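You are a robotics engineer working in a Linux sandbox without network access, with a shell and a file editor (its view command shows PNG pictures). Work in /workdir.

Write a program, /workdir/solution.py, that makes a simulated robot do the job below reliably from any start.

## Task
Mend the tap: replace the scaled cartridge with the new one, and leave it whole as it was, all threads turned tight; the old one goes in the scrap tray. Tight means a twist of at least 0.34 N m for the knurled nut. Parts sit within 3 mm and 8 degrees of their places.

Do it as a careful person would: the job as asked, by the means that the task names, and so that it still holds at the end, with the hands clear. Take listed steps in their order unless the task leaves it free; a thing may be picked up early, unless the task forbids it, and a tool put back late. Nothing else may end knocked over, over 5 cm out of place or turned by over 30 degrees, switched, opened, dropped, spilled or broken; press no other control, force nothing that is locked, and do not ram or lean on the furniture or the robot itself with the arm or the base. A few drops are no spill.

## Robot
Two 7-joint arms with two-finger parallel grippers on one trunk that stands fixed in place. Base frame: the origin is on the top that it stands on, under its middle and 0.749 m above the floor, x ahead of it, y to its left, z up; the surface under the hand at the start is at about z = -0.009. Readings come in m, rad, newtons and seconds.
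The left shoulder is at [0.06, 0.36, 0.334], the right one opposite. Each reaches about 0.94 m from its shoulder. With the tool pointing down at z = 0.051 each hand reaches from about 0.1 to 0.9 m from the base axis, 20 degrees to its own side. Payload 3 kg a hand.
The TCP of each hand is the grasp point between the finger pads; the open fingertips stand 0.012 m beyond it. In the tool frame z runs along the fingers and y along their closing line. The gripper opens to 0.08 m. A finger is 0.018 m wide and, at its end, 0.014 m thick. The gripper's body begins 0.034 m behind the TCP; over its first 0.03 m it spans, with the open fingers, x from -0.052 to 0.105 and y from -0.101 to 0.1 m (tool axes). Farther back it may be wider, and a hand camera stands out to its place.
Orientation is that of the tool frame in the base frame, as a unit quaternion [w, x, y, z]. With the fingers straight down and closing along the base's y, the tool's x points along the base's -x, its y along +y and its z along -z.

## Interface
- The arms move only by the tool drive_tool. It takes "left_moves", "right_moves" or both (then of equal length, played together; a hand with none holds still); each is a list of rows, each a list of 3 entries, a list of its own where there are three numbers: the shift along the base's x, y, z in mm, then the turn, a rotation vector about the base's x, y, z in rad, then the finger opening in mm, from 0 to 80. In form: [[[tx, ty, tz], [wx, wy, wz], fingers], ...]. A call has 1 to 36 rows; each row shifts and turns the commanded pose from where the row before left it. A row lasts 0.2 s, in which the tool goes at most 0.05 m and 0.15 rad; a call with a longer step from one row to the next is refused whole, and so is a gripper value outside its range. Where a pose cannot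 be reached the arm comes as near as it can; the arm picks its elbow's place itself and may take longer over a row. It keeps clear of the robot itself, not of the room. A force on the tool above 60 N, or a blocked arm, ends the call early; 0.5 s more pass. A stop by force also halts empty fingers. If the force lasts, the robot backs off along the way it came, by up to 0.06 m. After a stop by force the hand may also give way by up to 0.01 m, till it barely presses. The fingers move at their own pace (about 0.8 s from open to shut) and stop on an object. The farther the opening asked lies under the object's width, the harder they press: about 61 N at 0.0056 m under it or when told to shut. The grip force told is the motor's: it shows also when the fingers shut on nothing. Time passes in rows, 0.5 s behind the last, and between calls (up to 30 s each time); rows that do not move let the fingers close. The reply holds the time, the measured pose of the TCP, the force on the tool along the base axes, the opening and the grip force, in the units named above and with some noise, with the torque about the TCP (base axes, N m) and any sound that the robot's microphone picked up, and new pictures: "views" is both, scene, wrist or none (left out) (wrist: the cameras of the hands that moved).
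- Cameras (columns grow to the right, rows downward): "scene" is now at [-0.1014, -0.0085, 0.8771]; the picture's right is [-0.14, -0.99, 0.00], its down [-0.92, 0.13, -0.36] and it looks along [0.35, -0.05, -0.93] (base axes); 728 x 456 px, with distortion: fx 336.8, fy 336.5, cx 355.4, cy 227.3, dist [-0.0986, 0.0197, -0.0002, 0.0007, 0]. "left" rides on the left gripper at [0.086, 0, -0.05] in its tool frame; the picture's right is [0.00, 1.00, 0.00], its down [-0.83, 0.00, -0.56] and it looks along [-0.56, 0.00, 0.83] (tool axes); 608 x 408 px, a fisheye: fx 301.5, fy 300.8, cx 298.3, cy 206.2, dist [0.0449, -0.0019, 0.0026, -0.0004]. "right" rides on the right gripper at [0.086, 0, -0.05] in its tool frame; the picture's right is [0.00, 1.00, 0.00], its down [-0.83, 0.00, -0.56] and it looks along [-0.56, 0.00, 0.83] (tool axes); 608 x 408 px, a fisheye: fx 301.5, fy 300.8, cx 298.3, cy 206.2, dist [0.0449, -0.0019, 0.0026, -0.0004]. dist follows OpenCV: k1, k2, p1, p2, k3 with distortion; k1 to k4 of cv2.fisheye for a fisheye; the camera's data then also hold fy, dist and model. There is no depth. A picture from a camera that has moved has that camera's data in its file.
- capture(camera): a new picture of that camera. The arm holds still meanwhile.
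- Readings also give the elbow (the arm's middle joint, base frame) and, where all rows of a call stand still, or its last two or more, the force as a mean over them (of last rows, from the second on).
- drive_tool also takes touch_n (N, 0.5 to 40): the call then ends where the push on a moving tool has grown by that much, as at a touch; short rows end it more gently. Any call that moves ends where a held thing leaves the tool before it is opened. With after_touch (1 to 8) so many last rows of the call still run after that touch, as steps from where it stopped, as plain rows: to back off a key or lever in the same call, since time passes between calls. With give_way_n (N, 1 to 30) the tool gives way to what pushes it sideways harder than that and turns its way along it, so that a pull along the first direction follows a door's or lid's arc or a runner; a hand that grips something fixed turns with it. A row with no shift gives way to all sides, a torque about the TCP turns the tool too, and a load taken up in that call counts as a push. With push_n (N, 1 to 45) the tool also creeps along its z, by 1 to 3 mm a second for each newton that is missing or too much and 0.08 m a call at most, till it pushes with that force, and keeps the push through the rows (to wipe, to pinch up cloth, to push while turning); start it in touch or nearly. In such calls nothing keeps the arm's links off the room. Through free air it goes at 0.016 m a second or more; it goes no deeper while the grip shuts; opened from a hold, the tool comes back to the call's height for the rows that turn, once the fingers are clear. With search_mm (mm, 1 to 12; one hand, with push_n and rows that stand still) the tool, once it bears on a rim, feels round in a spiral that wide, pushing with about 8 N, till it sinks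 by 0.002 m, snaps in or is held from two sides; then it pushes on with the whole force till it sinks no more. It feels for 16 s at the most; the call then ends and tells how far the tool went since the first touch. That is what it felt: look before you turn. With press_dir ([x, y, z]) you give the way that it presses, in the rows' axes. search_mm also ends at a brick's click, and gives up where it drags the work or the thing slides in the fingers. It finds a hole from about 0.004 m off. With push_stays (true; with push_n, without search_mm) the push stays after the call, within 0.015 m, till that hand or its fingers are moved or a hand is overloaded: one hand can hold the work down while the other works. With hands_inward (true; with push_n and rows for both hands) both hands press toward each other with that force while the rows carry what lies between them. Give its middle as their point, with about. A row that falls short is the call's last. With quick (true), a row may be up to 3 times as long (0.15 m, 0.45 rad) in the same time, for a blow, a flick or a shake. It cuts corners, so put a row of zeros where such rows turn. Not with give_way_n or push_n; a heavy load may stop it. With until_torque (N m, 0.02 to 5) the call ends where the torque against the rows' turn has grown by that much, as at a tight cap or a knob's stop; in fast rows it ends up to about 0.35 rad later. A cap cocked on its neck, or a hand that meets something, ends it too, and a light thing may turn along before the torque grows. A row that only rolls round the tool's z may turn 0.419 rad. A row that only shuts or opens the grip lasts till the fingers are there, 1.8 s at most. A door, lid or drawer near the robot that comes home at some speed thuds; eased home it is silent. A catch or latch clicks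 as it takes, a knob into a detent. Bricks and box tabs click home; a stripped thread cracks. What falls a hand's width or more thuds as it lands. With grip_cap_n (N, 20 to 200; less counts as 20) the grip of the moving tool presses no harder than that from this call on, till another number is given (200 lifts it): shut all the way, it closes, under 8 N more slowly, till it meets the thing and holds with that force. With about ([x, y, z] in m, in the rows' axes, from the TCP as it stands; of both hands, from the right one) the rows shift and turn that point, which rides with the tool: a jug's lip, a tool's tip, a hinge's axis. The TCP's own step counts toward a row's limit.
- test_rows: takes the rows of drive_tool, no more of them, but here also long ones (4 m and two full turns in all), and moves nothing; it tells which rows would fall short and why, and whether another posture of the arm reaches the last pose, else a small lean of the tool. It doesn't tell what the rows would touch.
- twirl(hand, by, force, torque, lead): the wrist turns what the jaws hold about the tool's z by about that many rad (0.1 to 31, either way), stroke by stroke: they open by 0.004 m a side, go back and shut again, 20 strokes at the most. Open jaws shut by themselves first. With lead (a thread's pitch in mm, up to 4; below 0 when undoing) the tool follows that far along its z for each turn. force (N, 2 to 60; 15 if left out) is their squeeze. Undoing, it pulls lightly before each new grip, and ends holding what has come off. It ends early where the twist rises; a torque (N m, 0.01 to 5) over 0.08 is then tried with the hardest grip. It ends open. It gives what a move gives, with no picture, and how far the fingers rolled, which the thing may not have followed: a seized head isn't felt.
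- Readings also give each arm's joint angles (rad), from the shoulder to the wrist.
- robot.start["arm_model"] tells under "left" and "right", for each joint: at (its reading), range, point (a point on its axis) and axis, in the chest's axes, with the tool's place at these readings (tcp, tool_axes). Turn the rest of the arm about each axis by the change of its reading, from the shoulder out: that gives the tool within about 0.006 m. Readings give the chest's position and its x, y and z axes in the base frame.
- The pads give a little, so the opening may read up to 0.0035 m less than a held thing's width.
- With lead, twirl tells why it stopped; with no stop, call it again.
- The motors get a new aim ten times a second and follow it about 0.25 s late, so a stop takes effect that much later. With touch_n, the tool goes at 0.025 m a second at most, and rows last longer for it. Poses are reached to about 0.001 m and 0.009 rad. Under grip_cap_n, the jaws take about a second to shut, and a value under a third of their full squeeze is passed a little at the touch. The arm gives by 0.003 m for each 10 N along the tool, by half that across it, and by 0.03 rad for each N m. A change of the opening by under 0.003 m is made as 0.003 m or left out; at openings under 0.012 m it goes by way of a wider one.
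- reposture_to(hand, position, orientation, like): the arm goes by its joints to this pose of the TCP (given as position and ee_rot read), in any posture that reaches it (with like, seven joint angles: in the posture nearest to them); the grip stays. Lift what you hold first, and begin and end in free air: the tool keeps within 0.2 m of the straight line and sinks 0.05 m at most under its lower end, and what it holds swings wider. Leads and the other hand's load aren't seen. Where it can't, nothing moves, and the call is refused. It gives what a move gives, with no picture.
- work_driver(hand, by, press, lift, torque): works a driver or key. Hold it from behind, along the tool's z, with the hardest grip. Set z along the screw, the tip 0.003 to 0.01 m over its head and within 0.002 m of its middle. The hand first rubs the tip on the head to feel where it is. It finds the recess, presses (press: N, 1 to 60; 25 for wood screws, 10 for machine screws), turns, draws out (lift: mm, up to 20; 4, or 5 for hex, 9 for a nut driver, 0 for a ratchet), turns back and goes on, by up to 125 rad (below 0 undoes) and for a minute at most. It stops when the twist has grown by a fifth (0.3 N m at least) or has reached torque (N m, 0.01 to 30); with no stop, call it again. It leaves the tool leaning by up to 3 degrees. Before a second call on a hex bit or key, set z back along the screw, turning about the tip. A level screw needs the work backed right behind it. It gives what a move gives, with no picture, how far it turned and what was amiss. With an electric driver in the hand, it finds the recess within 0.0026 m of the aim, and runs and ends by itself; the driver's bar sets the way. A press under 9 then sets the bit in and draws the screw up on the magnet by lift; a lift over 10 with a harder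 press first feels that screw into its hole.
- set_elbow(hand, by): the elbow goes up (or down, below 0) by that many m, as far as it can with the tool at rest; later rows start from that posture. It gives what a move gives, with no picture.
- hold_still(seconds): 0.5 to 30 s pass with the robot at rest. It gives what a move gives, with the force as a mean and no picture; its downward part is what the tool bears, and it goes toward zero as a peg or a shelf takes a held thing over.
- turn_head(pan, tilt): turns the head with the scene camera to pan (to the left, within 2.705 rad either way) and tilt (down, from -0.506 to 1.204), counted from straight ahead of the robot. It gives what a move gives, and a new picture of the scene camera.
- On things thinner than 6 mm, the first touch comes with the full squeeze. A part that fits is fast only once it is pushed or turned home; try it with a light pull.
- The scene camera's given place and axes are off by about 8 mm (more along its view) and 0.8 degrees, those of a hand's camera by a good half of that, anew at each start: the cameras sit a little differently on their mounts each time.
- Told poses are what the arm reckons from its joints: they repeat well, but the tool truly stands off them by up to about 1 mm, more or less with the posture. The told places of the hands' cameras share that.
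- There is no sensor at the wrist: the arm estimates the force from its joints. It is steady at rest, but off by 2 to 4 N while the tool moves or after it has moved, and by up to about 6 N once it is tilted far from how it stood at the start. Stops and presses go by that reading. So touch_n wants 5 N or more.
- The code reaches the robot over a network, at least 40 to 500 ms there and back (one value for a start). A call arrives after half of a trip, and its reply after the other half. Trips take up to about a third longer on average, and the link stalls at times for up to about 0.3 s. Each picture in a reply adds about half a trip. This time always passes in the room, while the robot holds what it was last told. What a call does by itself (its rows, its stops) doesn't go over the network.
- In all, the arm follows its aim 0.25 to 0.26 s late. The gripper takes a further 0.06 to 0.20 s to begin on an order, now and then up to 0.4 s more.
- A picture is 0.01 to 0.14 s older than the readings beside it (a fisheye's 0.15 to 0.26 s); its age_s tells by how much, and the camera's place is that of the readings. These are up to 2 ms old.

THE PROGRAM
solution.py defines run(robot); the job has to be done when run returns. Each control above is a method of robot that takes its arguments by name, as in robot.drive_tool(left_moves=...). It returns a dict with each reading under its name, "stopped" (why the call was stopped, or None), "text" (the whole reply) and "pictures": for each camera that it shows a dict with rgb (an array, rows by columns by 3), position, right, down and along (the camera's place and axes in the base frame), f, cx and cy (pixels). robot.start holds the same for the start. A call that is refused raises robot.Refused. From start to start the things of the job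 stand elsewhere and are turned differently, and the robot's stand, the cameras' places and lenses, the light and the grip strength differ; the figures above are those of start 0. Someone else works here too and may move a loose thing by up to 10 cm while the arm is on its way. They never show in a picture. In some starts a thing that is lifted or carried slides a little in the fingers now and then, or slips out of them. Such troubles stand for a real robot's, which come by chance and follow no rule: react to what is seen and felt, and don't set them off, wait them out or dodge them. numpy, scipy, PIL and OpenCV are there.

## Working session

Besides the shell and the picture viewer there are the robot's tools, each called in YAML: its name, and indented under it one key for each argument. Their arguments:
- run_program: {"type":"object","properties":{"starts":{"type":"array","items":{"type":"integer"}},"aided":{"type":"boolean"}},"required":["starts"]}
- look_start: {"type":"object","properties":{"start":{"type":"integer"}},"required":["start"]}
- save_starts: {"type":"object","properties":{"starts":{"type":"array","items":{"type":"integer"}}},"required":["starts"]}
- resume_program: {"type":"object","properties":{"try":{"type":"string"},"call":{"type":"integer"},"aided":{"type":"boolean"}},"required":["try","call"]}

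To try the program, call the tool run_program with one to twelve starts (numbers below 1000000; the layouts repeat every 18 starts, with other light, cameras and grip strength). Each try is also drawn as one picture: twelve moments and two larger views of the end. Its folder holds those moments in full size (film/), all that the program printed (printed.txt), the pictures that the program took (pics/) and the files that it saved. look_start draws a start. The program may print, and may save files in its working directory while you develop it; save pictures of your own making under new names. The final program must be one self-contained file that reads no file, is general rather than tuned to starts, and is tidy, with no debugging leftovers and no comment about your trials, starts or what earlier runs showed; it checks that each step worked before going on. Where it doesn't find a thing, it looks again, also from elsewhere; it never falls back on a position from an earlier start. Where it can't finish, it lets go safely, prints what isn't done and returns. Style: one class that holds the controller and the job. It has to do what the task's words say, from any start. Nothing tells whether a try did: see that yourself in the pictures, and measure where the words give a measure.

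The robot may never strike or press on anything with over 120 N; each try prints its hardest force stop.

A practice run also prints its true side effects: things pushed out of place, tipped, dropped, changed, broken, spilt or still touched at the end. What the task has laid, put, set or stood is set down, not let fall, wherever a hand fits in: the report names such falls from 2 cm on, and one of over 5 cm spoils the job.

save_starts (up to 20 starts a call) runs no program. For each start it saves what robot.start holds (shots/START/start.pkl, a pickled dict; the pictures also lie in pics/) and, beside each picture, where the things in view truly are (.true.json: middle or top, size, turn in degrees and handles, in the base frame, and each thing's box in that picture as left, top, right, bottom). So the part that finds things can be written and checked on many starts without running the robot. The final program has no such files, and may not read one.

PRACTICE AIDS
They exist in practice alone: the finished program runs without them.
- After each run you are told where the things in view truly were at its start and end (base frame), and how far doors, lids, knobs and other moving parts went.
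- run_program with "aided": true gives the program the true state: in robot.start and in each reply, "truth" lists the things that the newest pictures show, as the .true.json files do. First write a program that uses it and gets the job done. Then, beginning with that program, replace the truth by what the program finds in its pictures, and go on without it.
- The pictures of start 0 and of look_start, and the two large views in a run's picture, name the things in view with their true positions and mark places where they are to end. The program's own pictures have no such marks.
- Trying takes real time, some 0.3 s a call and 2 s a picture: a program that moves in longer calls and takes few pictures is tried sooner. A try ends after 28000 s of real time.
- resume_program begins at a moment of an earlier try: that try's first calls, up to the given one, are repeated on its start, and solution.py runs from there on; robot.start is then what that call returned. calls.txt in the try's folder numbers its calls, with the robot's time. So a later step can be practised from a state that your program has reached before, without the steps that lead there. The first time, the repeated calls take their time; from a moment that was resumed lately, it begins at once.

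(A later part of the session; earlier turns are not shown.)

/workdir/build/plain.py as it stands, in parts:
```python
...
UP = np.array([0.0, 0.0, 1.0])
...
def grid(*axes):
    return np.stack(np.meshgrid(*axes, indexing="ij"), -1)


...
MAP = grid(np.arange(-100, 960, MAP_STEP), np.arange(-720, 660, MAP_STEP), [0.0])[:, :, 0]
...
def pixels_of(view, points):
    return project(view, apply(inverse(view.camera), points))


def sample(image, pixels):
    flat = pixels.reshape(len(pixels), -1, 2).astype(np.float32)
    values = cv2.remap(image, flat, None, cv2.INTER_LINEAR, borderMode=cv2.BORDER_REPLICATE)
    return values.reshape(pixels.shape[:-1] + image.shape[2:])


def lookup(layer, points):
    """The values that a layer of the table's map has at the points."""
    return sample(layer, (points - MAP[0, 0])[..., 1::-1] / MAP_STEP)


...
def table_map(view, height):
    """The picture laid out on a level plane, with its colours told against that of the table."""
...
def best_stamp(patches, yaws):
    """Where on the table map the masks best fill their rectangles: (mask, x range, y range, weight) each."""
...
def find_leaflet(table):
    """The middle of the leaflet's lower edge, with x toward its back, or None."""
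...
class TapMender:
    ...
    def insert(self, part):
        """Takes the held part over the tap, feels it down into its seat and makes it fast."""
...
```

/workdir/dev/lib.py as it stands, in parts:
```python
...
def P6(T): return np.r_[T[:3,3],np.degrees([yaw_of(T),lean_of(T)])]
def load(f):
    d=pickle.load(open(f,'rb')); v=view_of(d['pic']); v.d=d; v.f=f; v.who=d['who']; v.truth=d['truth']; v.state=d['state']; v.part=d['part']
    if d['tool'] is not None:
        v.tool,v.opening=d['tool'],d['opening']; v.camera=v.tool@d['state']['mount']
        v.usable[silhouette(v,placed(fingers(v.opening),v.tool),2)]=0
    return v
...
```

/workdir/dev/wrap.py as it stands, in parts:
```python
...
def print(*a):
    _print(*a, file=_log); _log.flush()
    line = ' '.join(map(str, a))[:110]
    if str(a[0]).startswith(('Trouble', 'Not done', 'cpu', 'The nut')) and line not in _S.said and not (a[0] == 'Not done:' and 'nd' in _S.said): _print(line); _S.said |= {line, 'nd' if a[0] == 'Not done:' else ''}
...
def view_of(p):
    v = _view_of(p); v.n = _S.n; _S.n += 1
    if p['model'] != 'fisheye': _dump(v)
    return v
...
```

run_program:
  starts: [72,73,74,75,76,77,78,79,80,81,82,83]
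  aided: true

```text
start 72: the program ran to its end; ended at 675 s after 315 calls; force stops 0; side effects: none; picture: runs/045_start72/film.png
truly, at the start (base frame, m): new cartridge middle [0.149, 0.172, 0.029], turned -23.0 degrees; tap lever middle [0.199, 0.005, 0.146], turned -85.0 degrees; dome cover middle [0.195, 0.039, 0.106], turned -85.0 degrees; scrap top [0.284, -0.26, -0.005], turned -102.0 degrees; mixer tap leaflet middle [0.381, 0.116, 0.132], turned -81.0 degrees; scrap tray middle [0.284, -0.26, 0.005], turned -102.0 degrees
truly, at the end (base frame, m): tap lever middle [0.199, 0.005, 0.146], turned -84.0 degrees; dome cover middle [0.195, 0.039, 0.106], turned -85.0 degrees; scaled cartridge middle [0.284, -0.264, 0.033], turned -100.0 degrees; mixer tap leaflet middle [0.425, 0.107, 0.132], turned -70.0 degrees
Trouble: things stand otherwise than thought where the old cartridge was to go
The nut bears 0.93 N m
cpu 58 s, pictures 51

start 73: the program ran to its end; ended at 877 s after 348 calls; force stops 0; side effects: none; picture: runs/045_start73/film.png
truly, at the start (base frame, m): new cartridge middle [0.193, 0.189, 0.029], turned 167.0 degrees; tap lever middle [0.263, 0.049, 0.147], turned -99.0 degrees; dome cover middle [0.269, 0.082, 0.106], turned -99.0 degrees; scrap top [0.203, -0.19, -0.005], turned -98.0 degrees; mixer tap leaflet middle [0.597, 0.141, 0.121], turned -86.0 degrees
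truly, at the end (base frame, m): tap lever middle [0.264, 0.049, 0.147], turned -97.0 degrees; dome cover middle [0.269, 0.082, 0.106], turned -95.0 degrees; scaled cartridge middle [0.2, -0.189, 0.033], turned -100.0 degrees; scrap top [0.203, -0.19, -0.005], turned -98.0 degrees; mixer tap leaflet middle [0.597, 0.141, 0.121], turned -86.0 degrees; scrap tray middle [0.203, -0.19, 0.004], turned -98.0 degrees
The nut bears 0.86 N m
Trouble: the dome cover stopped 16 mm over its seat
cpu 53 s, pictures 51

start 74: the program ran to its end; ended at 769 s after 320 calls; force stops 0; side effects: none; picture: runs/045_start74/film.png
truly, at the start (base frame, m): new cartridge middle [0.249, 0.232, 0.036], turned 142.0 degrees; tap lever middle [0.236, 0.026, 0.165], turned -82.0 degrees; dome cover middle [0.231, 0.063, 0.12], turned -82.0 degrees; scrap top [0.221, -0.162, -0.002], turned -111.0 degrees; mixer tap leaflet middle [0.507, 0.045, 0.135], turned -73.0 degrees
truly, at the end (base frame, m): new cartridge middle [0.231, 0.063, 0.126], turned 101.0 degrees; tap lever middle [0.237, 0.027, 0.165], turned -79.0 degrees; dome cover middle [0.231, 0.063, 0.12], turned -82.0 degrees; scaled cartridge middle [0.211, -0.16, 0.04], turned -20.0 degrees; scrap top [0.221, -0.162, -0.002], turned -111.0 degrees; mixer tap leaflet middle [0.507, 0.045, 0.135], turned -73.0 degrees; scrap tray middle [0.221, -0.162, 0.008], turned -111.0 degrees
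The nut bears 1.06 N m
cpu 48 s, pictures 50

start 75: the program ran to its end; ended at 777 s after 313 calls; force stops 0; side effects: none; picture: runs/045_start75/film.png
truly, at the start (base frame, m): new cartridge middle [0.172, 0.089, 0.038], turned -75.0 degrees; tap lever middle [0.26, 0.081, 0.158], turned -105.0 degrees; dome cover middle [0.269, 0.115, 0.116], turned -105.0 degrees; scrap top [0.159, -0.18, 0.002], turned -127.0 degrees; mixer tap leaflet middle [0.492, 0.125, 0.14], turned -107.0 degrees
truly, at the end (base frame, m): tap lever middle [0.26, 0.081, 0.158], turned -105.0 degrees; dome cover middle [0.269, 0.115, 0.116], turned -106.0 degrees; scaled cartridge middle [0.164, -0.173, 0.042], turned -80.0 degrees; scrap top [0.16, -0.179, 0.002], turned -127.0 degrees; mixer tap leaflet middle [0.492, 0.125, 0.14], turned -107.0 degrees
The nut bears 0.79 N m
cpu 55 s, pictures 50

start 76: the program ran to its end; ended at 722 s after 315 calls; force stops 1, the hardest at 60 N; side effects: none; picture: runs/045_start76/film.png
truly, at the start (base frame, m): new cartridge middle [0.084, 0.171, 0.032], turned 148.0 degrees; tap lever middle [0.255, 0.117, 0.151], turned -82.0 degrees; dome cover middle [0.25, 0.151, 0.11], turned -82.0 degrees; scrap top [0.17, -0.087, -0.004], turned -115.0 degrees; mixer tap leaflet middle [0.544, 0.267, 0.126], turned -64.0 degrees
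truly, at the end (base frame, m): new cartridge middle [0.249, 0.151, 0.115], turned 100.0 degrees; tap lever middle [0.255, 0.117, 0.151], turned -80.0 degrees; dome cover middle [0.25, 0.151, 0.11], turned -82.0 degrees; scaled cartridge middle [0.164, -0.087, 0.035], turned -80.0 degrees; scrap top [0.17, -0.086, -0.004], turned -115.0 degrees; mixer tap leaflet middle [0.544, 0.267, 0.126], turned -64.0 degrees; scrap tray middle [0.17, -0.086, 0.006], turned -115.0 degrees
Trouble* 468 insert>screw_on>regrip_nut stopped in row 3 : the force on the tool passed its limit at 60 N (the
The nut bears 1.04 N m
cpu 48 s, pictures 50

start 77: the program ran to its end; ended at 752 s after 312 calls; force stops 0; side effects: none; picture: runs/045_start77/film.png
truly, at the start (base frame, m): new cartridge middle [0.242, 0.225, 0.038], turned -68.0 degrees; tap lever middle [0.255, 0.058, 0.16], turned -88.0 degrees; dome cover middle [0.253, 0.093, 0.118], turned -88.0 degrees; scrap top [0.265, -0.113, 0.001], turned -92.0 degrees; mixer tap leaflet middle [0.547, -0.026, 0.126], turned -74.0 degrees
truly, at the end (base frame, m): new cartridge middle [0.253, 0.093, 0.124], turned -88.0 degrees; tap lever middle [0.255, 0.058, 0.161], turned -88.0 degrees; dome cover middle [0.253, 0.093, 0.118], turned -88.0 degrees; scaled cartridge middle [0.268, -0.116, 0.042], turned -100.0 degrees; scrap top [0.265, -0.112, 0.001], turned -92.0 degrees; scrap tray middle [0.265, -0.112, 0.011], turned -92.0 degrees; mixer tap leaflet middle [0.547, -0.026, 0.126], turned -74.0 degrees
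The nut bears 1.15 N m
cpu 48 s, pictures 50

start 78: the program ran to its end; ended at 874 s after 531 calls; force stops 0; side effects: none; picture: runs/045_start78/film.png
truly, at the start (base frame, m): new cartridge middle [0.105, 0.221, 0.037], turned -12.0 degrees; tap lever middle [0.247, 0.014, 0.153], turned -85.0 degrees; dome cover middle [0.244, 0.048, 0.113], turned -85.0 degrees; scrap top [0.359, -0.157, 0.003], turned -101.0 degrees; mixer tap leaflet middle [0.531, -0.01, 0.138], turned -84.0 degrees; scrap tray middle [0.359, -0.157, 0.013], turned -101.0 degrees
truly, at the end (base frame, m): tap lever middle [0.247, 0.014, 0.154], turned -85.0 degrees; dome cover middle [0.244, 0.048, 0.113], turned -84.0 degrees; scaled cartridge middle [0.356, -0.149, 0.041], turned -120.0 degrees; scrap top [0.359, -0.157, 0.003], turned -101.0 degrees; mixer tap leaflet middle [0.531, -0.01, 0.138], turned -84.0 degrees; scrap tray middle [0.359, -0.157, 0.013], turned -101.0 degrees
Trouble: the new cartridge needs another grip
The nut bears 0.86 N m
cpu 104 s, pictures 54

start 79: the program ran to its end; ended at 762 s after 320 calls; force stops 0; side effects: none; picture: runs/045_start79/film.png
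truly, at the start (base frame, m): new cartridge middle [0.324, 0.289, 0.03], turned -94.0 degrees; tap lever middle [0.254, 0.043, 0.153], turned -92.0 degrees; dome cover middle [0.255, 0.078, 0.111], turned -92.0 degrees; scrap top [0.167, -0.11, -0.006], turned -122.0 degrees; mixer tap leaflet middle [0.529, 0.001, 0.124], turned -82.0 degrees
truly, at the end (base frame, m): new cartridge middle [0.255, 0.079, 0.116], turned -92.0 degrees; tap lever middle [0.254, 0.043, 0.153], turned -92.0 degrees; dome cover middle [0.255, 0.078, 0.111], turned -92.0 degrees; scaled cartridge middle [0.16, -0.116, 0.034], turned -80.0 degrees; scrap top [0.167, -0.11, -0.006], turned -122.0 degrees; mixer tap leaflet middle [0.529, 0.001, 0.124], turned -82.0 degrees; scrap tray middle [0.167, -0.11, 0.003], turned -122.0 degrees
Trouble: the lever slipped out of the fingers
The nut bears 1.04 N m
cpu 56 s, pictures 51

start 80: the program ran to its end; ended at 744 s after 339 calls; force stops 0; side effects: none; picture: runs/045_start80/film.png
truly, at the start (base frame, m): new cartridge middle [0.112, 0.085, 0.037], turned 61.0 degrees; tap lever middle [0.236, -0.027, 0.161], turned -105.0 degrees; dome cover middle [0.245, 0.008, 0.118], turned -105.0 degrees; scrap top [0.087, -0.159, 0.0], turned -76.0 degrees; mixer tap leaflet middle [0.495, -0.163, 0.122], turned -109.0 degrees
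truly, at the end (base frame, m): tap lever middle [0.236, -0.027, 0.161], turned -104.0 degrees; dome cover middle [0.245, 0.008, 0.118], turned -105.0 degrees; scaled cartridge middle [0.088, -0.16, 0.041], turned -80.0 degrees; scrap top [0.087, -0.159, 0.0], turned -76.0 degrees; mixer tap leaflet middle [0.495, -0.163, 0.122], turned -109.0 degrees; scrap tray middle [0.087, -0.159, 0.01], turned -76.0 degrees
Trouble: the dome cover slipped out of the fingers
The nut bears 1.16 N m
cpu 52 s, pictures 50

start 81: the program ran to its end; ended at 812 s after 302 calls; force stops 1, the hardest at 66 N; side effects: none; picture: runs/045_start81/film.png
truly, at the start (base frame, m): new cartridge middle [0.27, 0.258, 0.035], turned 139.0 degrees; tap lever middle [0.253, 0.091, 0.155], turned -87.0 degrees; dome cover middle [0.252, 0.126, 0.114], turned -87.0 degrees; scrap top [0.233, -0.179, -0.001], turned -102.0 degrees; mixer tap leaflet middle [0.475, 0.131, 0.133], turned -94.0 degrees
truly, at the end (base frame, m): new cartridge middle [0.252, 0.126, 0.119], turned 93.0 degrees; tap lever middle [0.254, 0.091, 0.155], turned -87.0 degrees; dome cover middle [0.252, 0.126, 0.114], turned -87.0 degrees; scaled cartridge middle [0.231, -0.176, 0.039], turned -20.0 degrees; scrap top [0.233, -0.179, -0.001], turned -102.0 degrees; mixer tap leaflet middle [0.475, 0.131, 0.133], turned -94.0 degrees
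Trouble* 418 set_down>lower>move stopped in row 12 : the force on the tool passed its limit at 66 N (the readi
The nut bears 1.12 N m
cpu 54 s, pictures 50

start 82: the program ran to its end; ended at 811 s after 342 calls; force stops 0; side effects: none; picture: runs/045_start82/film.png
truly, at the start (base frame, m): new cartridge middle [0.28, 0.182, 0.036], turned 8.0 degrees; tap lever middle [0.269, 0.036, 0.158], turned -80.0 degrees; dome cover middle [0.263, 0.071, 0.116], turned -80.0 degrees; scrap top [0.25, -0.212, 0.0], turned -51.0 degrees; mixer tap leaflet middle [0.616, -0.024, 0.132], turned -64.0 degrees
truly, at the end (base frame, m): new cartridge middle [0.263, 0.071, 0.122], turned -77.0 degrees; tap lever middle [0.271, 0.036, 0.158], turned -77.0 degrees; dome cover middle [0.263, 0.071, 0.116], turned -83.0 degrees; scaled cartridge middle [0.247, -0.211, 0.04], turned -40.0 degrees; scrap top [0.25, -0.212, 0.0], turned -51.0 degrees; scrap tray middle [0.25, -0.212, 0.009], turned -51.0 degrees; mixer tap leaflet middle [0.616, -0.024, 0.132], turned -64.0 degrees
Trouble: the new cartridge is not down in its seat
The nut bears 1.16 N m
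cpu 62 s, pictures 54

start 83: the program ran to its end; ended at 766 s after 305 calls; force stops 0; side effects: none; picture: runs/045_start83/film.png
truly, at the start (base frame, m): new cartridge middle [0.318, 0.234, 0.036], turned 9.0 degrees; tap lever middle [0.232, 0.086, 0.155], turned -86.0 degrees; dome cover middle [0.23, 0.12, 0.114], turned -86.0 degrees; scrap top [0.209, -0.193, 0.001], turned -105.0 degrees; mixer tap leaflet middle [0.492, 0.173, 0.131], turned -86.0 degrees
truly, at the end (base frame, m): new cartridge middle [0.23, 0.12, 0.119], turned 94.0 degrees; tap lever middle [0.232, 0.086, 0.155], turned -86.0 degrees; dome cover middle [0.23, 0.12, 0.114], turned -87.0 degrees; scaled cartridge middle [0.2, -0.187, 0.04], turned -100.0 degrees; scrap top [0.21, -0.193, 0.001], turned -105.0 degrees; mixer tap leaflet middle [0.492, 0.173, 0.131], turned -86.0 degrees
The nut bears 1.19 N m
cpu 49 s, pictures 50
```

View /workdir/runs/045_start72/film.png

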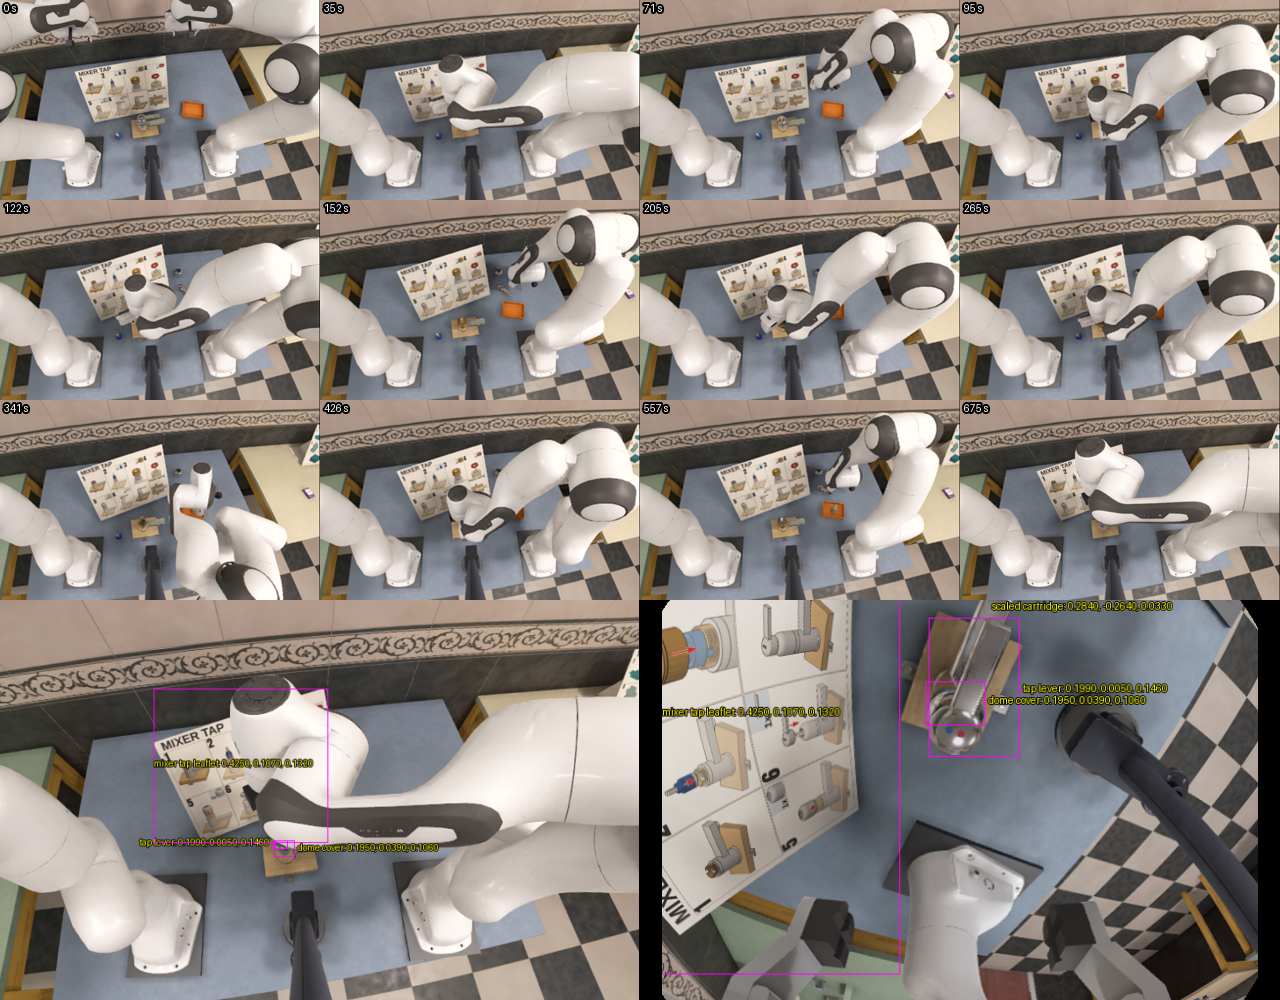

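```bash
cd /workdir && cat dev/leaf.py; python3 - <<'E'
import pickle,glob,numpy as np
np.set_printoptions(precision=1,suppress=True)
import sys; sys.path.insert(0,'dev')
last=None
for f in sorted(glob.glob('runs/045_start72/v*.pkl')):
    d=pickle.load(open(f,'rb')); t=d['truth'].get('mixer tap leaflet'); tr=d['truth'].get('scrap top') or d['truth'].get('scrap tray') or d['truth'].get('scrap')
    L=d['state']['leaflet']; T=d['state']['tray']
    print(f[-8:], d['part'], d['who'][-2:], t and (t['centre'],t['yaw']), L is not None and (L[:3,3], np.degrees(np.arctan2(L[1,0],L[0,0])).round()), tr and tr.get('centre'), T is not None and T[:3,3])
E
```

```text
exec(open('dev/lib.py').read())
for run in sorted(glob.glob('runs/'+sys.argv[1])):
    run=run[5:]; F=files(run)
    if len(F)<12: continue
    st=pickle.load(open(F[10],'rb'))['state']; tr=pickle.load(open(F[1],'rb'))['truth'].get('mixer tap leaflet')
    if not tr: continue
    W,D,H=np.array(tr['size'])*1000; L=pose(np.array(tr['centre'])*1000,(0,0,np.radians(tr['yaw']+90)))@pose((-D/2,0,-H/2))
    e=P6(inverse(L)@st['leaflet']); print(run[9:],int(run[9:])%18,'W%.0f'%(W/2),e[[0,1,3]].round().astype(int).tolist(),end='; ')
v000.pkl None ['manage', 'survey'] ([0.381, 0.116, 0.132], -81.0) False [0.284, -0.26, 0.005] False
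v001.pkl None ['survey', 'look_from_head'] ([0.381, 0.116, 0.132], -81.0) False [0.284, -0.26, 0.005] False
v002.pkl None ['measure_whole_tap', 'views_of_tap'] ([0.381, 0.116, 0.132], -81.0) (array([408., 400.,   0.]), np.float64(-50.0)) [0.284, -0.26, 0.005] False
v003.pkl None ['measure_whole_tap', 'views_of_tap'] ([0.381, 0.116, 0.132], -81.0) (array([408., 400.,   0.]), np.float64(-50.0)) [0.284, -0.26, 0.005] False
v004.pkl None ['measure_whole_tap', 'views_of_tap'] ([0.381, 0.116, 0.132], -81.0) (array([408., 400.,   0.]), np.float64(-50.0)) [0.284, -0.26, 0.005] False
v005.pkl None ['measure_whole_tap', 'views_of_tap'] ([0.381, 0.116, 0.132], -81.0) (array([408., 400.,   0.]), np.float64(-50.0)) [0.284, -0.26, 0.005] False
v006.pkl lever ['bring', 'approach'] ([0.381, 0.116, 0.132], -81.0) (array([400. , 392. ,  -9.5]), np.float64(-50.0)) [0.284, -0.26, 0.005] [ 273.3 -253.3   -9.5]
v007.pkl lever ['set_down', 'carry_over'] ([0.381, 0.116, 0.132], -81.0) (array([400. , 392. ,  -9.5]), np.float64(-50.0)) [0.284, -0.26, 0.005] [ 273.3 -253.3   -9.5]
v008.pkl lever ['set_down', 'leave'] ([0.381, 0.116, 0.132], -81.0) (array([400. , 392. ,  -9.5]), np.float64(-50.0)) [0.284, -0.26, 0.005] [ 273.3 -253.3   -9.5]
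v009.pkl lever ['set_down', 'leave'] ([0.381, 0.116, 0.132], -81.0) (array([400. , 392. ,  -9.5]), np.float64(-50.0)) [0.284, -0.26, 0.005] [ 273.3 -253.3   -9.5]
v010.pkl dome cover ['bring', 'approach'] ([0.381, 0.116, 0.132], -81.0) (array([400. , 392. ,  -9.5]), np.float64(-50.0)) [0.284, -0.26, 0.005] [ 273.3 -253.3   -9.5]
v011.pkl dome cover ['set_down', 'carry_over'] ([0.425, 0.107, 0.132], -70.0) (array([400. , 392. ,  -9.5]), np.float64(-50.0)) [0.284, -0.26, 0.005] [ 273.3 -253.3   -9.5]
v012.pkl dome cover ['set_down', 'leave'] ([0.425, 0.107, 0.132], -70.0) (array([400. , 392. ,  -9.5]), np.float64(-50.0)) [0.284, -0.26, 0.005] [ 273.3 -253.3   -9.5]
v013.pkl dome cover ['set_down', 'leave'] ([0.425, 0.107, 0.132], -70.0) (array([400. , 392. ,  -9.5]), np.float64(-50.0)) [0.284, -0.26, 0.005] [ 273.3 -253.3   -9.5]
v014.pkl dome cover ['measure_open_tap', 'views_of_tap'] ([0.425, 0.107, 0.132], -70.0) (array([400. , 392. ,  -9.5]), np.float64(-50.0)) [0.284, -0.26, 0.005] [ 273.3 -253.3   -9.5]
v015.pkl dome cover ['measure_open_tap', 'views_of_tap'] ([0.425, 0.107, 0.132], -70.0) (array([400. , 392. ,  -9.5]), np.float64(-50.0)) [0.284, -0.26, 0.005] [ 273.3 -253.3   -9.5]
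v016.pkl stop ring ['bring', 'approach'] ([0.425, 0.107, 0.132], -70.0) (array([400. , 392. ,  -9.5]), np.float64(-50.0)) [0.284, -0.26, 0.005] [ 273.3 -253.3   -9.5]
v017.pkl stop ring ['set_down', 'carry_over'] ([0.425, 0.107, 0.132], -70.0) (array([400. , 392. ,  -9.5]), np.float64(-50.0)) [0.284, -0.26, 0.005] [ 273.3 -253.3   -9.5]
v018.pkl stop ring ['set_down', 'leave'] ([0.425, 0.107, 0.132], -70.0) (array([400. , 392. ,  -9.5]), np.float64(-50.0)) [0.284, -0.26, 0.005] [ 273.3 -253.3   -9.5]
v019.pkl stop ring ['set_down', 'leave'] ([0.425, 0.107, 0.132], -70.0) (array([400. , 392. ,  -9.5]), np.float64(-50.0)) [0.284, -0.26, 0.005] [ 273.3 -253.3   -9.5]
v020.pkl knurled nut ['bring', 'approach'] ([0.425, 0.107, 0.132], -70.0) (array([400. , 392. ,  -9.5]), np.float64(-50.0)) [0.284, -0.26, 0.005] [ 273.3 -253.3   -9.5]
v021.pkl knurled nut ['set_down', 'carry_over'] None (array([400. , 392. ,  -9.5]), np.float64(-50.0)) [0.284, -0.26, 0.005] [ 273.3 -253.3   -9.5]
v022.pkl knurled nut ['set_down', 'leave'] None (array([400. , 392. ,  -9.5]), np.float64(-50.0)) [0.284, -0.26, 0.005] [ 273.3 -253.3   -9.5]
v023.pkl knurled nut ['set_down', 'leave'] None (array([400. , 392. ,  -9.5]), np.float64(-50.0)) [0.284, -0.26, 0.005] [ 273.3 -253.3   -9.5]
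v024.pkl old cartridge ['bring', 'approach'] ([0.425, 0.107, 0.132], -70.0) (array([400. , 392. ,  -9.5]), np.float64(-50.0)) [0.284, -0.26, 0.005] [ 273.3 -253.3   -9.5]
v025.pkl old cartridge ['set_down', 'carry_over'] ([0.425, 0.107, 0.132], -70.0) (array([400. , 392. ,  -9.5]), np.float64(-50.0)) [0.284, -0.26, 0.005] [ 273.3 -253.3   -9.5]
v026.pkl old cartridge ['set_down', 'carry_over'] ([0.425, 0.107, 0.132], -70.0) (array([400. , 392. ,  -9.5]), np.float64(-50.0)) [0.284, -0.26, 0.005] [ 284. -264.  -10.]
v027.pkl old cartridge ['set_down', 'leave'] ([0.425, 0.107, 0.132], -70.0) (array([400. , 392. ,  -9.5]), np.float64(-50.0)) [0.284, -0.26, 0.005] [ 283.1 -264.   -10. ]
v028.pkl old cartridge ['set_down', 'leave'] ([0.425, 0.107, 0.132], -70.0) (array([400. , 392. ,  -9.5]), np.float64(-50.0)) [0.284, -0.26, 0.005] [ 283.1 -264.   -10. ]
v029.pkl old cartridge ['bring', 'set_down'] ([0.425, 0.107, 0.132], -70.0) (array([400. , 392. ,  -9.5]), np.float64(-50.0)) [0.284, -0.26, 0.005] [ 283.1 -264.   -10. ]
v030.pkl new cartridge ['bring', 'approach'] ([0.425, 0.107, 0.132], -70.0) (array([400. , 392. ,  -9.5]), np.float64(-50.0)) None [ 284.  -261.7  -10. ]
v031.pkl new cartridge ['bring', 'approach'] ([0.425, 0.107, 0.132], -70.0) (array([400. , 392. ,  -9.5]), np.float64(-50.0)) None [ 284.  -261.7  -10. ]
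v032.pkl new cartridge ['insert', 'carry_over'] ([0.425, 0.107, 0.132], -70.0) (array([400. , 392. ,  -9.5]), np.float64(-50.0)) [0.284, -0.26, 0.005] [ 284.  -261.7  -10. ]
v033.pkl new cartridge ['insert', 'leave'] ([0.425, 0.107, 0.132], -70.0) (array([400. , 392. ,  -9.5]), np.float64(-50.0)) [0.284, -0.26, 0.005] [ 284.  -261.7  -10. ]
v034.pkl new cartridge ['insert', 'leave'] ([0.425, 0.107, 0.132], -70.0) (array([400. , 392. ,  -9.5]), np.float64(-50.0)) [0.284, -0.26, 0.005] [ 284.  -261.7  -10. ]
v035.pkl knurled nut ['bring', 'approach'] None (array([400. , 392. ,  -9.5]), np.float64(-50.0)) [0.284, -0.26, 0.005] [ 284.  -261.7  -10. ]
v036.pkl knurled nut ['insert', 'carry_over'] ([0.425, 0.107, 0.132], -70.0) (array([400. , 392. ,  -9.5]), np.float64(-50.0)) [0.284, -0.26, 0.005] [ 284.  -261.7  -10. ]
v037.pkl knurled nut ['insert', 'leave'] ([0.425, 0.107, 0.132], -70.0) (array([400. , 392. ,  -9.5]), np.float64(-50.0)) [0.284, -0.26, 0.005] [ 284.  -261.7  -10. ]
v038.pkl knurled nut ['insert', 'leave'] ([0.425, 0.107, 0.132], -70.0) (array([400. , 392. ,  -9.5]), np.float64(-50.0)) [0.284, -0.26, 0.005] [ 284.  -261.7  -10. ]
v039.pkl stop ring ['bring', 'approach'] ([0.425, 0.107, 0.132], -70.0) (array([400. , 392. ,  -9.5]), np.float64(-50.0)) [0.284, -0.26, 0.005] [ 284.  -261.7  -10. ]
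v040.pkl stop ring ['insert', 'carry_over'] ([0.425, 0.107, 0.132], -70.0) (array([400. , 392. ,  -9.5]), np.float64(-50.0)) [0.284, -0.26, 0.005] [ 284.  -261.7  -10. ]
v041.pkl stop ring ['insert', 'leave'] ([0.425, 0.107, 0.132], -70.0) (array([400. , 392. ,  -9.5]), np.float64(-50.0)) [0.284, -0.26, 0.005] [ 284.  -261.7  -10. ]
v042.pkl stop ring ['insert', 'leave'] ([0.425, 0.107, 0.132], -70.0) (array([400. , 392. ,  -9.5]), np.float64(-50.0)) [0.284, -0.26, 0.005] [ 284.  -261.7  -10. ]
v043.pkl dome cover ['bring', 'approach'] ([0.425, 0.107, 0.132], -70.0) (array([400. , 392. ,  -9.5]), np.float64(-50.0)) [0.284, -0.26, 0.005] [ 284.  -261.7  -10. ]
v044.pkl dome cover ['insert', 'carry_over'] ([0.425, 0.107, 0.132], -70.0) (array([400. , 392. ,  -9.5]), np.float64(-50.0)) [0.284, -0.26, 0.005] [ 284.  -261.7  -10. ]
v045.pkl dome cover ['insert', 'leave'] ([0.425, 0.107, 0.132], -70.0) (array([400. , 392. ,  -9.5]), np.float64(-50.0)) [0.284, -0.26, 0.005] [ 284.  -261.7  -10. ]
v046.pkl dome cover ['insert', 'leave'] ([0.425, 0.107, 0.132], -70.0) (array([400. , 392. ,  -9.5]), np.float64(-50.0)) [0.284, -0.26, 0.005] [ 284.  -261.7  -10. ]
v047.pkl lever ['bring', 'approach'] ([0.425, 0.107, 0.132], -70.0) (array([400. , 392. ,  -9.5]), np.float64(-50.0)) [0.284, -0.26, 0.005] [ 284.  -261.7  -10. ]
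v048.pkl lever ['insert', 'carry_over'] ([0.425, 0.107, 0.132], -70.0) (array([400. , 392. ,  -9.5]), np.float64(-50.0)) [0.284, -0.26, 0.005] [ 284.  -261.7  -10. ]
v049.pkl lever ['insert', 'leave'] ([0.425, 0.107, 0.132], -70.0) (array([400. , 392. ,  -9.5]), np.float64(-50.0)) [0.284, -0.26, 0.005] [ 284.  -261.7  -10. ]
v050.pkl lever ['insert', 'leave'] ([0.425, 0.107, 0.132], -70.0) (array([400. , 392. ,  -9.5]), np.float64(-50.0)) [0.284, -0.26, 0.005] [ 284.  -261.7  -10. ]
```

```bash
cd /workdir && cat dev/lib.py; ls shots | wc -l; ls shots | tr '\n' ' '; python3 dev/leaf.py '04[145]*'; echo; python3 dev/leaf.py '03[359]*'
```

```text
import sys,glob,pickle,json,time,os
exec(compile(''.join(open(f).read() for f in sorted(glob.glob('/workdir/src/*.py'))),'/workdir/build/plain.py','exec'))
np.set_printoptions(precision=2,suppress=True,linewidth=190)
def sheet(ims,out,cols=4):
    ims=list(ims)
    while len(ims)%cols: ims.append(ims[0]*0)
    cv2.imwrite(out,np.vstack([np.hstack(ims[i:i+cols]) for i in range(0,len(ims),cols)])[...,::-1])
def overlay(v,shape,T,covers=(),size=320,pad=14,text=''):
    P=visible_edges(v,shape,T,covers)[0]; p=pixels_of(v,apply(T,P)) if len(P) else np.array([[0,0],[608,408.]])
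    c=(p.min(0)+p.max(0))/2; k=size/((p.max(0)-p.min(0)).max()+2*pad); k=-k if v.lens['model']=='fisheye' else k
    A=np.array([[k,0,size/2-k*c[0]],[0,k,size/2-k*c[1]]]); im=cv2.warpAffine(np.asarray(v.lens['rgb']),A,(size,size),flags=cv2.INTER_CUBIC)
    for q in p@A[:,:2].T+A[:,2]: cv2.circle(im,(int(q[0]*16),int(q[1]*16)),12,(0,255,0),-1,cv2.LINE_AA,4)
    cv2.putText(im,text,(2,12),0,0.42,(255,255,0),1,cv2.LINE_AA)
    return im
def P6(T): return np.r_[T[:3,3],np.degrees([yaw_of(T),lean_of(T)])]
def load(f):
    d=pickle.load(open(f,'rb')); v=view_of(d['pic']); v.d=d; v.f=f; v.who=d['who']; v.truth=d['truth']; v.state=d['state']; v.part=d['part']
    if d['tool'] is not None:
        v.tool,v.opening=d['tool'],d['opening']; v.camera=v.tool@d['state']['mount']
        v.usable[silhouette(v,placed(fingers(v.opening),v.tool),2)]=0
    return v
def who(f): return pickle.load(open(f,'rb'))['who']
def files(run): return sorted(glob.glob(f'/workdir/runs/{run}/v*.pkl'))
def last_state(run): return pickle.load(open(files(run)[-1],'rb'))['state']
def draw(v,items,k=1.0):
    im=cv2.resize(np.asarray(v.lens['rgb']),None,fx=k,fy=k,interpolation=cv2.INTER_CUBIC)
    for P,col in items:
        if len(P):
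            for q in (pixels_of(v,P)+0.5)*k-0.5: cv2.circle(im,(int(q[0]*16),int(q[1]*16)),12,col,-1,cv2.LINE_AA,4)
    return np.ascontiguousarray(im[::-1,::-1]) if v.lens['model']=='fisheye' else im
NAMES={'lever': 'tap lever', 'stop ring': 'scald stop ring', 'old cartridge': 'scaled cartridge'}
ORDER=['lever','dome cover','stop ring','knurled nut','old cartridge','new cartridge']
GOOD=['018_start1','018_start2']+[f'019_start{s}' for s in (0,3,4,6,7,8,17)]
def index(runs):
    out=[]
    for run in runs:
        c=f'/workdir/runs/{run}/index.pk'
        if not os.path.exists(c):
            L=[]
            for f in files(run):
                d=pickle.load(open(f,'rb')); d.pop('pic'); d['state'].pop('room',0); d['state'].pop('top',0); L.append(dict(d,f=f,run=run))
            pickle.dump(L,open(c,'wb'))
        out+=pickle.load(open(c,'rb'))
    return out
def part_of(name,scale): return parts_at(scale)[ORDER.index(name)]
def true_pose(truth,name,scale):
    t=truth.get(NAMES.get(name,name))
    if not t: return None
    c=np.array(t['centre'])*1000; off={'lever':(34,0,17),'dome cover':(0,0,22.5),'stop ring':(0,0,4.25),'knurled nut':(0,0,13.6)}.get(name,(0,0,38.7))
    return pose(c,(0,0,np.radians(t['yaw'])))@pose(turn=(0,np.radians(t['tilt'])*(name=='lever'),0))@pose(-np.array(off)*scale)
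38
0 1 10 1000 11 12 13 14 15 16 17 18 19 2 20 21 22 23 24 25 26 27 28 29 3 30 31 32 33 34 35 4 5 54321 6 7 8 9 48 12 W201 [4, -7, 0]; 49 13 W201 [-2, 6, 0]; 50 14 W224 [-5, -11, 0]; 51 15 W211 [-1, 7, 1]; 52 16 W207 [7, -1, 0]; 53 17 W208 [-4, -2, -2]; 55 1 W206 [2, 5, 0]; 56 2 W223 [3, -13, 1]; 57 3 W226 [2, -11, 1]; 58 4 W212 [-3, -3, -2]; 59 5 W204 [9, -7, 0]; 60 6 W222 [1, -12, 2]; 61 7 W212 [-1, 1, 0]; 62 8 W198 [-1, 1, 1]; 63 9 W218 [1, -2, 0]; 64 10 W216 [-3, 1, 0]; 65 11 W212 [-3, 2, 0]; 66 12 W201 [-3, -13, 0]; 67 13 W201 [-2, 6, 2]; 68 14 W224 [5, 12, 0]; 69 15 W211 [-3, -2, 1]; 70 16 W207 [-3, 4, 0]; 71 17 W208 [0, -6, 0]; 72 0 W223 [164, 270, -59]; 73 1 W206 [-3, 2, 0]; 74 2 W223 [-3, 6, -1]; 75 3 W226 [0, -3, 1]; 76 4 W212 [5, 2, 0]; 77 5 W204 [4, -10, 0]; 78 6 W222 [2, 0, 0]; 79 7 W212 [3, 0, 0]; 80 8 W198 [5, 7, 1]; 81 9 W218 [1, -2, 0]; 82 10 W216 [2, 3, 0]; 83 11 W212 [-3, 2, 0]; 
10 10 W216 [-3, -8, 0]; 11 11 W212 [5, 1, 0]; 12 12 W201 [-7, -12, -2]; 15 15 W211 [-4, 2, 1]; 16 16 W207 [1, 5, 0]; 6 6 W222 [5, -12, 0]; 9 9 W218 [1, 2, 0]; 19 1 W206 [-6, 6, 0]; 20 2 W223 [3, -13, -1]; 21 3 W226 [1, -7, 1]; 22 4 W212 [-6, -2, 0]; 23 5 W204 [7, -2, 0]; 24 6 W222 [1, -8, 0]; 25 7 W212 [3, -4, 0]; 26 8 W198 [1, 6, -1]; 29 11 W212 [3, 22, -4]; 31 13 W201 [-3, 9, 0]; 32 14 W224 [3, -9, 0]; 35 17 W208 [0, 2, 0]; 37 1 W206 [-2, 6, 0]; 38 2 W223 [-4, -9, 1]; 39 3 W226 [-1, 0, 1]; 40 4 W212 [6, -3, 0]; 41 5 W204 [-2, -4, 0]; 42 6 W222 [-2, -3, 0]; 43 7 W212 [2, -8, 0]; 44 8 W198 [6, 4, -1]; 45 9 W218 [0, 10, 0]; 46 10 W216 [2, -5, 2]; 47 11 W212 [5, -3, 0]; 
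```

```bash
cd /workdir && cat > dev/t20.py <<'E'
exec(open('dev/lib.py').read())
d=pickle.load(open('runs/%s/v001.pkl'%sys.argv[1],'rb')); v=view_of(d['pic']); t=table_map(v,-5)
paper=(t.warmth>0.11)&(t.light>-0.15)
rgb=sample(np.asarray(d['pic']['rgb']),pixels_of(v,MAP-5*UP))
g=lambda a:np.dstack([np.clip(a,0,255).astype(np.uint8)]*3)
im=np.hstack([rgb,g(paper*255+t.bare*90),g(128+t.warmth*300),g(128+t.light*150)])[::-1,::-1]
cv2.imwrite('/tmp/a.png',im[...,::-1])
E
python3 dev/t20.py 045_start72
```

```text
(no output)
```

View /tmp/a.png

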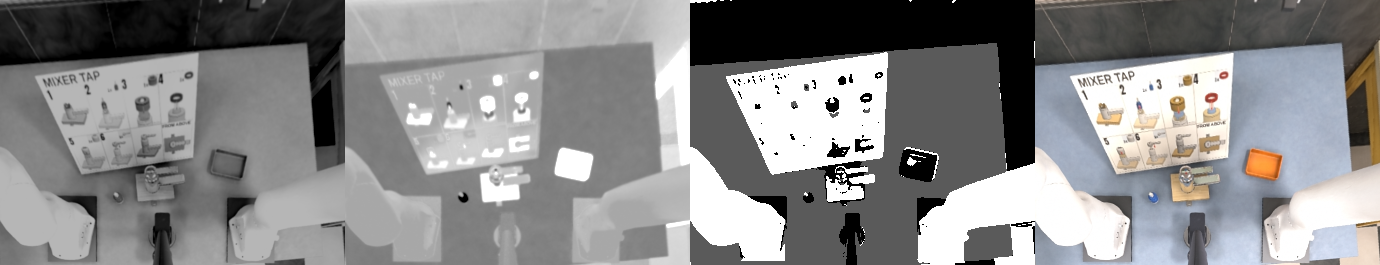

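```bash
cd /workdir && cat > dev/t21.py <<'E'
exec(open('dev/lib.py').read())
d=pickle.load(open('runs/%s/v001.pkl'%sys.argv[1],'rb')); v=view_of(d['pic']); table=table_map(v,-5)
print(P6(find_leaflet(table)))
paper = (table.warmth > 0.11) & (table.light > -0.15)
for y in range(-50,51,6):
    s,p=best_stamp([(paper, (0, 60), (-215, 215), 1), (table.bare, (-30, 0), (-215, 215), 1),
                               (table.bare, (0, 40), (215, 290), 0.2), (table.bare, (0, 40), (-290, -215), 0.2)],np.radians([y]))
    print(y,round(s,2),P6(p))
print((paper&table.bare).sum(), paper.sum(), np.percentile(lookup(table.warmth,grid(np.arange(340,560,5),np.arange(-60,300,5),[0.])[:,:,0]),[10,25,50,75]))
E
python3 dev/t21.py 045_start72
```

```text
[408. 400.   0. -50.   0.]
-50 1.87 [408. 400.   0. -50.   0.]
-44 1.78 [392. 364.   0. -44.   0.]
-38 1.71 [384. 368.   0. -38.   0.]
-32 1.77 [240. 220.   0. -32.   0.]
-26 1.81 [220. 204.   0. -26.   0.]
-20 1.75 [212. 172.   0. -20.   0.]
-14 1.68 [-40. 436.   0. -14.   0.]
-8 1.71 [-44. 388.   0.  -8.   0.]
-2 1.75 [-68. 368.   0.  -2.   0.]
4 1.74 [280. 128.   0.   4.   0.]
10 1.77 [296.  96.   0.  10.   0.]
16 1.66 [ 16. 372.   0.  16.   0.]
22 1.6 [ 24. 376.   0.  22.   0.]
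28 1.52 [   8. -456.    0.   28.    0.]
34 1.59 [132.  40.   0.  34.   0.]
40 1.61 [132.  36.   0.  40.   0.]
46 1.6 [184. -16.   0.  46.   0.]
932 28185 [0.14 0.19 0.25 0.28]
```

save_starts:
  starts: [2016,2017,2018,2019,2020,2021,2022,2023,2024,2025,2026,2027,2028,2029,2030,2031,2032,2033,2034,2052]

```text
shots/2016: start.pkl, pics/000_scene.true.json, pics/000_right.true.json, pics/000_left.true.json
shots/2017: start.pkl, pics/000_scene.true.json, pics/000_right.true.json, pics/000_left.true.json
shots/2018: start.pkl, pics/000_scene.true.json, pics/000_right.true.json, pics/000_left.true.json
shots/2019: start.pkl, pics/000_scene.true.json, pics/000_right.true.json, pics/000_left.true.json
shots/2020: start.pkl, pics/000_scene.true.json, pics/000_right.true.json, pics/000_left.true.json
shots/2021: start.pkl, pics/000_scene.true.json, pics/000_right.true.json, pics/000_left.true.json
shots/2022: start.pkl, pics/000_scene.true.json, pics/000_right.true.json, pics/000_left.true.json
shots/2023: start.pkl, pics/000_scene.true.json, pics/000_right.true.json, pics/000_left.true.json
shots/2024: start.pkl, pics/000_scene.true.json, pics/000_right.true.json, pics/000_left.true.json
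shots/2025: start.pkl, pics/000_scene.true.json, pics/000_right.true.json, pics/000_left.true.json
shots/2026: start.pkl, pics/000_scene.true.json, pics/000_right.true.json, pics/000_left.true.json
shots/2027: start.pkl, pics/000_scene.true.json, pics/000_right.true.json, pics/000_left.true.json
shots/2028: start.pkl, pics/000_scene.true.json, pics/000_right.true.json, pics/000_left.true.json
shots/2029: start.pkl, pics/000_scene.true.json, pics/000_right.true.json, pics/000_left.true.json
shots/2030: start.pkl, pics/000_scene.true.json, pics/000_right.true.json, pics/000_left.true.json
shots/2031: start.pkl, pics/000_scene.true.json, pics/000_right.true.json, pics/000_left.true.json
shots/2032: start.pkl, pics/000_scene.true.json, pics/000_right.true.json, pics/000_left.true.json
shots/2033: start.pkl, pics/000_scene.true.json, pics/000_right.true.json, pics/000_left.true.json
shots/2034: start.pkl, pics/000_scene.true.json, pics/000_right.true.json, pics/000_left.true.json
shots/2052: start.pkl, pics/000_scene.true.json, pics/000_right.true.json, pics/000_left.true.json
```

```bash
cd /workdir && ls shots/2016 shots/2016/pics; cat dev/t3.py; ls dev; python3 -c "
import json;print(json.load(open('shots/2016/pics/000_scene.true.json')))"
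```

```text
shots/2016:
pics
start.pkl

shots/2016/pics:
000_left.json
000_left.png
000_left.true.json
000_right.json
000_right.png
000_right.true.json
000_scene.json
000_scene.png
000_scene.true.json
exec(open('dev/lib.py').read())
def job_of(f):
    v=load(f); j=TapMender(Record(start=None)); st=v.state
    for k in st: k!='parts' and setattr(j,k,st[k])
    j.place_tap(j.site,j.scale)
    if j.top is None or j.top.shape!=MAP.shape[:2] or int(f.split('/')[-2][:3])<33:
        sc=next(x for x in map(load,files(f.split('/')[-2])[:4]) if x.lens['model']!='fisheye'); t=table_map(sc,j.site[2,3])
        j.room=MAP_STEP * cv2.distanceTransform(cv2.medianBlur(t.bare.astype(np.uint8), 3), cv2.DIST_L2, 5); j.top,j.wall=find_table(j.room)
    for p,(T,w) in zip(j.parts,st['parts']): p.pose,p.where=T,w
    j.held=next((p for p in j.parts if p.where=='hand'),None)
    return j,v
if __name__=='__main__':
    j,v=job_of('runs/019_start0/v054.pkl'); print(v.who,j.held.name,P6(j.leaflet),P6(j.tray),[(p.name,p.where,P6(p.pose)) for p in j.parts])
    for h in (0,30,60,100,150,200,250,300):
        T=raised(v.tool,h); print(h,j.is_clear([T],50,13), distance(placed(LEAFLET,j.leaflet),apply(T,skin(HAND,14))).min())
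        w=wrist_of(T); print(w, distance(placed(LEAFLET,j.leaflet),w))
a_geom.py
after.py
arm.py
ba.py
ba2.py
ba3.pk
ba3.py
base.py
cal012.npy
callat.sh
col.py
crops.py
ctx.sh
drop.py
e1.py
e10.py
e11.py
e12.py
e13.py
e2.py
e3.py
e4.py
e5.py
e6.py
e7.py
e8.py
e9.py
ed.py
leaf.py
lib.py
m1.py
m2.py
m3.py
m4.py
m5.py
m6.py
meas.py
park.py
s1.py
s2.py
sheet.py
slides.py
slips.py
t1.py
t10.py
t11.py
t12.py
t13.py
t14.py
t15.py
t16.py
t17.py
t2.py
t20.py
t21.py
t3.py
t4.py
t5.py
t6.py
t7.py
t8.py
t9.py
wrap.py
{'time_s': 0.0, 'things': [{'name': 'new cartridge', 'centre': [0.149, 0.172, 0.029], 'size': [0.034, 0.039, 0.077], 'yaw': -23.0, 'tilt': 0, 'foot_top_z': [-0.009, 0.068], 'box': [258, 273, 273, 288]}, {'name': 'tap lever', 'centre': [0.199, 0.005, 0.146], 'size': [0.109, 0.042, 0.034], 'yaw': -85.0, 'tilt': 3, 'foot_top_z': [0.126, 0.166], 'box': [294, 221, 339, 247]}, {'name': 'dome cover', 'centre': [0.195, 0.039, 0.106], 'size': [0.052, 0.052, 0.045], 'yaw': -85.0, 'tilt': 0, 'foot_top_z': [0.083, 0.128], 'box': [295, 238, 317, 255]}, {'name': 'scrap', 'top': [0.284, -0.26, -0.005], 'size': [0.123, 0.091], 'yaw': -102.0}, {'name': 'mixer tap leaflet', 'centre': [0.381, 0.116, 0.132], 'size': [0.446, 0.205, 0.282], 'yaw': -81.0, 'tilt': 0, 'foot_top_z': [-0.009, 0.273], 'box': [148, 101, 355, 261]}]}
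```

save_starts:
  starts: [2035,2036,2037,2038,2039,2040,2041,2042,2043,2044,2045,2046,2047,2048,2049,2050,2051,2070,2088,2106]

```text
shots/2035: start.pkl, pics/000_scene.true.json, pics/000_right.true.json, pics/000_left.true.json
shots/2036: start.pkl, pics/000_scene.true.json, pics/000_right.true.json, pics/000_left.true.json
shots/2037: start.pkl, pics/000_scene.true.json, pics/000_right.true.json, pics/000_left.true.json
shots/2038: start.pkl, pics/000_scene.true.json, pics/000_right.true.json, pics/000_left.true.json
shots/2039: start.pkl, pics/000_scene.true.json, pics/000_right.true.json, pics/000_left.true.json
shots/2040: start.pkl, pics/000_scene.true.json, pics/000_right.true.json, pics/000_left.true.json
shots/2041: start.pkl, pics/000_scene.true.json, pics/000_right.true.json, pics/000_left.true.json
shots/2042: start.pkl, pics/000_scene.true.json, pics/000_right.true.json, pics/000_left.true.json
shots/2043: start.pkl, pics/000_scene.true.json, pics/000_right.true.json, pics/000_left.true.json
shots/2044: start.pkl, pics/000_scene.true.json, pics/000_right.true.json, pics/000_left.true.json
shots/2045: start.pkl, pics/000_scene.true.json, pics/000_right.true.json, pics/000_left.true.json
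shots/2046: start.pkl, pics/000_scene.true.json, pics/000_right.true.json, pics/000_left.true.json
shots/2047: start.pkl, pics/000_scene.true.json, pics/000_right.true.json, pics/000_left.true.json
shots/2048: start.pkl, pics/000_scene.true.json, pics/000_right.true.json, pics/000_left.true.json
shots/2049: start.pkl, pics/000_scene.true.json, pics/000_right.true.json, pics/000_left.true.json
shots/2050: start.pkl, pics/000_scene.true.json, pics/000_right.true.json, pics/000_left.true.json
shots/2051: start.pkl, pics/000_scene.true.json, pics/000_right.true.json, pics/000_left.true.json
shots/2070: start.pkl, pics/000_scene.true.json, pics/000_right.true.json, pics/000_left.true.json
shots/2088: start.pkl, pics/000_scene.true.json, pics/000_right.true.json, pics/000_left.true.json
shots/2106: start.pkl, pics/000_scene.true.json, pics/000_right.true.json, pics/000_left.true.json
```

save_starts:
  starts: [2053,2054,2055,2056,2057,2058,2059,2060,2061,2062,2063,2064,2065,2066,2067,2068,2069,2124,2142,2085]

```text
shots/2053: start.pkl, pics/000_scene.true.json, pics/000_right.true.json, pics/000_left.true.json
shots/2054: start.pkl, pics/000_scene.true.json, pics/000_right.true.json, pics/000_left.true.json
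shots/2055: start.pkl, pics/000_scene.true.json, pics/000_right.true.json, pics/000_left.true.json
shots/2056: start.pkl, pics/000_scene.true.json, pics/000_right.true.json, pics/000_left.true.json
shots/2057: start.pkl, pics/000_scene.true.json, pics/000_right.true.json, pics/000_left.true.json
shots/2058: start.pkl, pics/000_scene.true.json, pics/000_right.true.json, pics/000_left.true.json
shots/2059: start.pkl, pics/000_scene.true.json, pics/000_right.true.json, pics/000_left.true.json
shots/2060: start.pkl, pics/000_scene.true.json, pics/000_right.true.json, pics/000_left.true.json
shots/2061: start.pkl, pics/000_scene.true.json, pics/000_right.true.json, pics/000_left.true.json
shots/2062: start.pkl, pics/000_scene.true.json, pics/000_right.true.json, pics/000_left.true.json
shots/2063: start.pkl, pics/000_scene.true.json, pics/000_right.true.json, pics/000_left.true.json
shots/2064: start.pkl, pics/000_scene.true.json, pics/000_right.true.json, pics/000_left.true.json
shots/2065: start.pkl, pics/000_scene.true.json, pics/000_right.true.json, pics/000_left.true.json
shots/2066: start.pkl, pics/000_scene.true.json, pics/000_right.true.json, pics/000_left.true.json
shots/2067: start.pkl, pics/000_scene.true.json, pics/000_right.true.json, pics/000_left.true.json
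shots/2068: start.pkl, pics/000_scene.true.json, pics/000_right.true.json, pics/000_left.true.json
shots/2069: start.pkl, pics/000_scene.true.json, pics/000_right.true.json, pics/000_left.true.json
shots/2124: start.pkl, pics/000_scene.true.json, pics/000_right.true.json, pics/000_left.true.json
shots/2142: start.pkl, pics/000_scene.true.json, pics/000_right.true.json, pics/000_left.true.json
shots/2085: start.pkl, pics/000_scene.true.json, pics/000_right.true.json, pics/000_left.true.json
```

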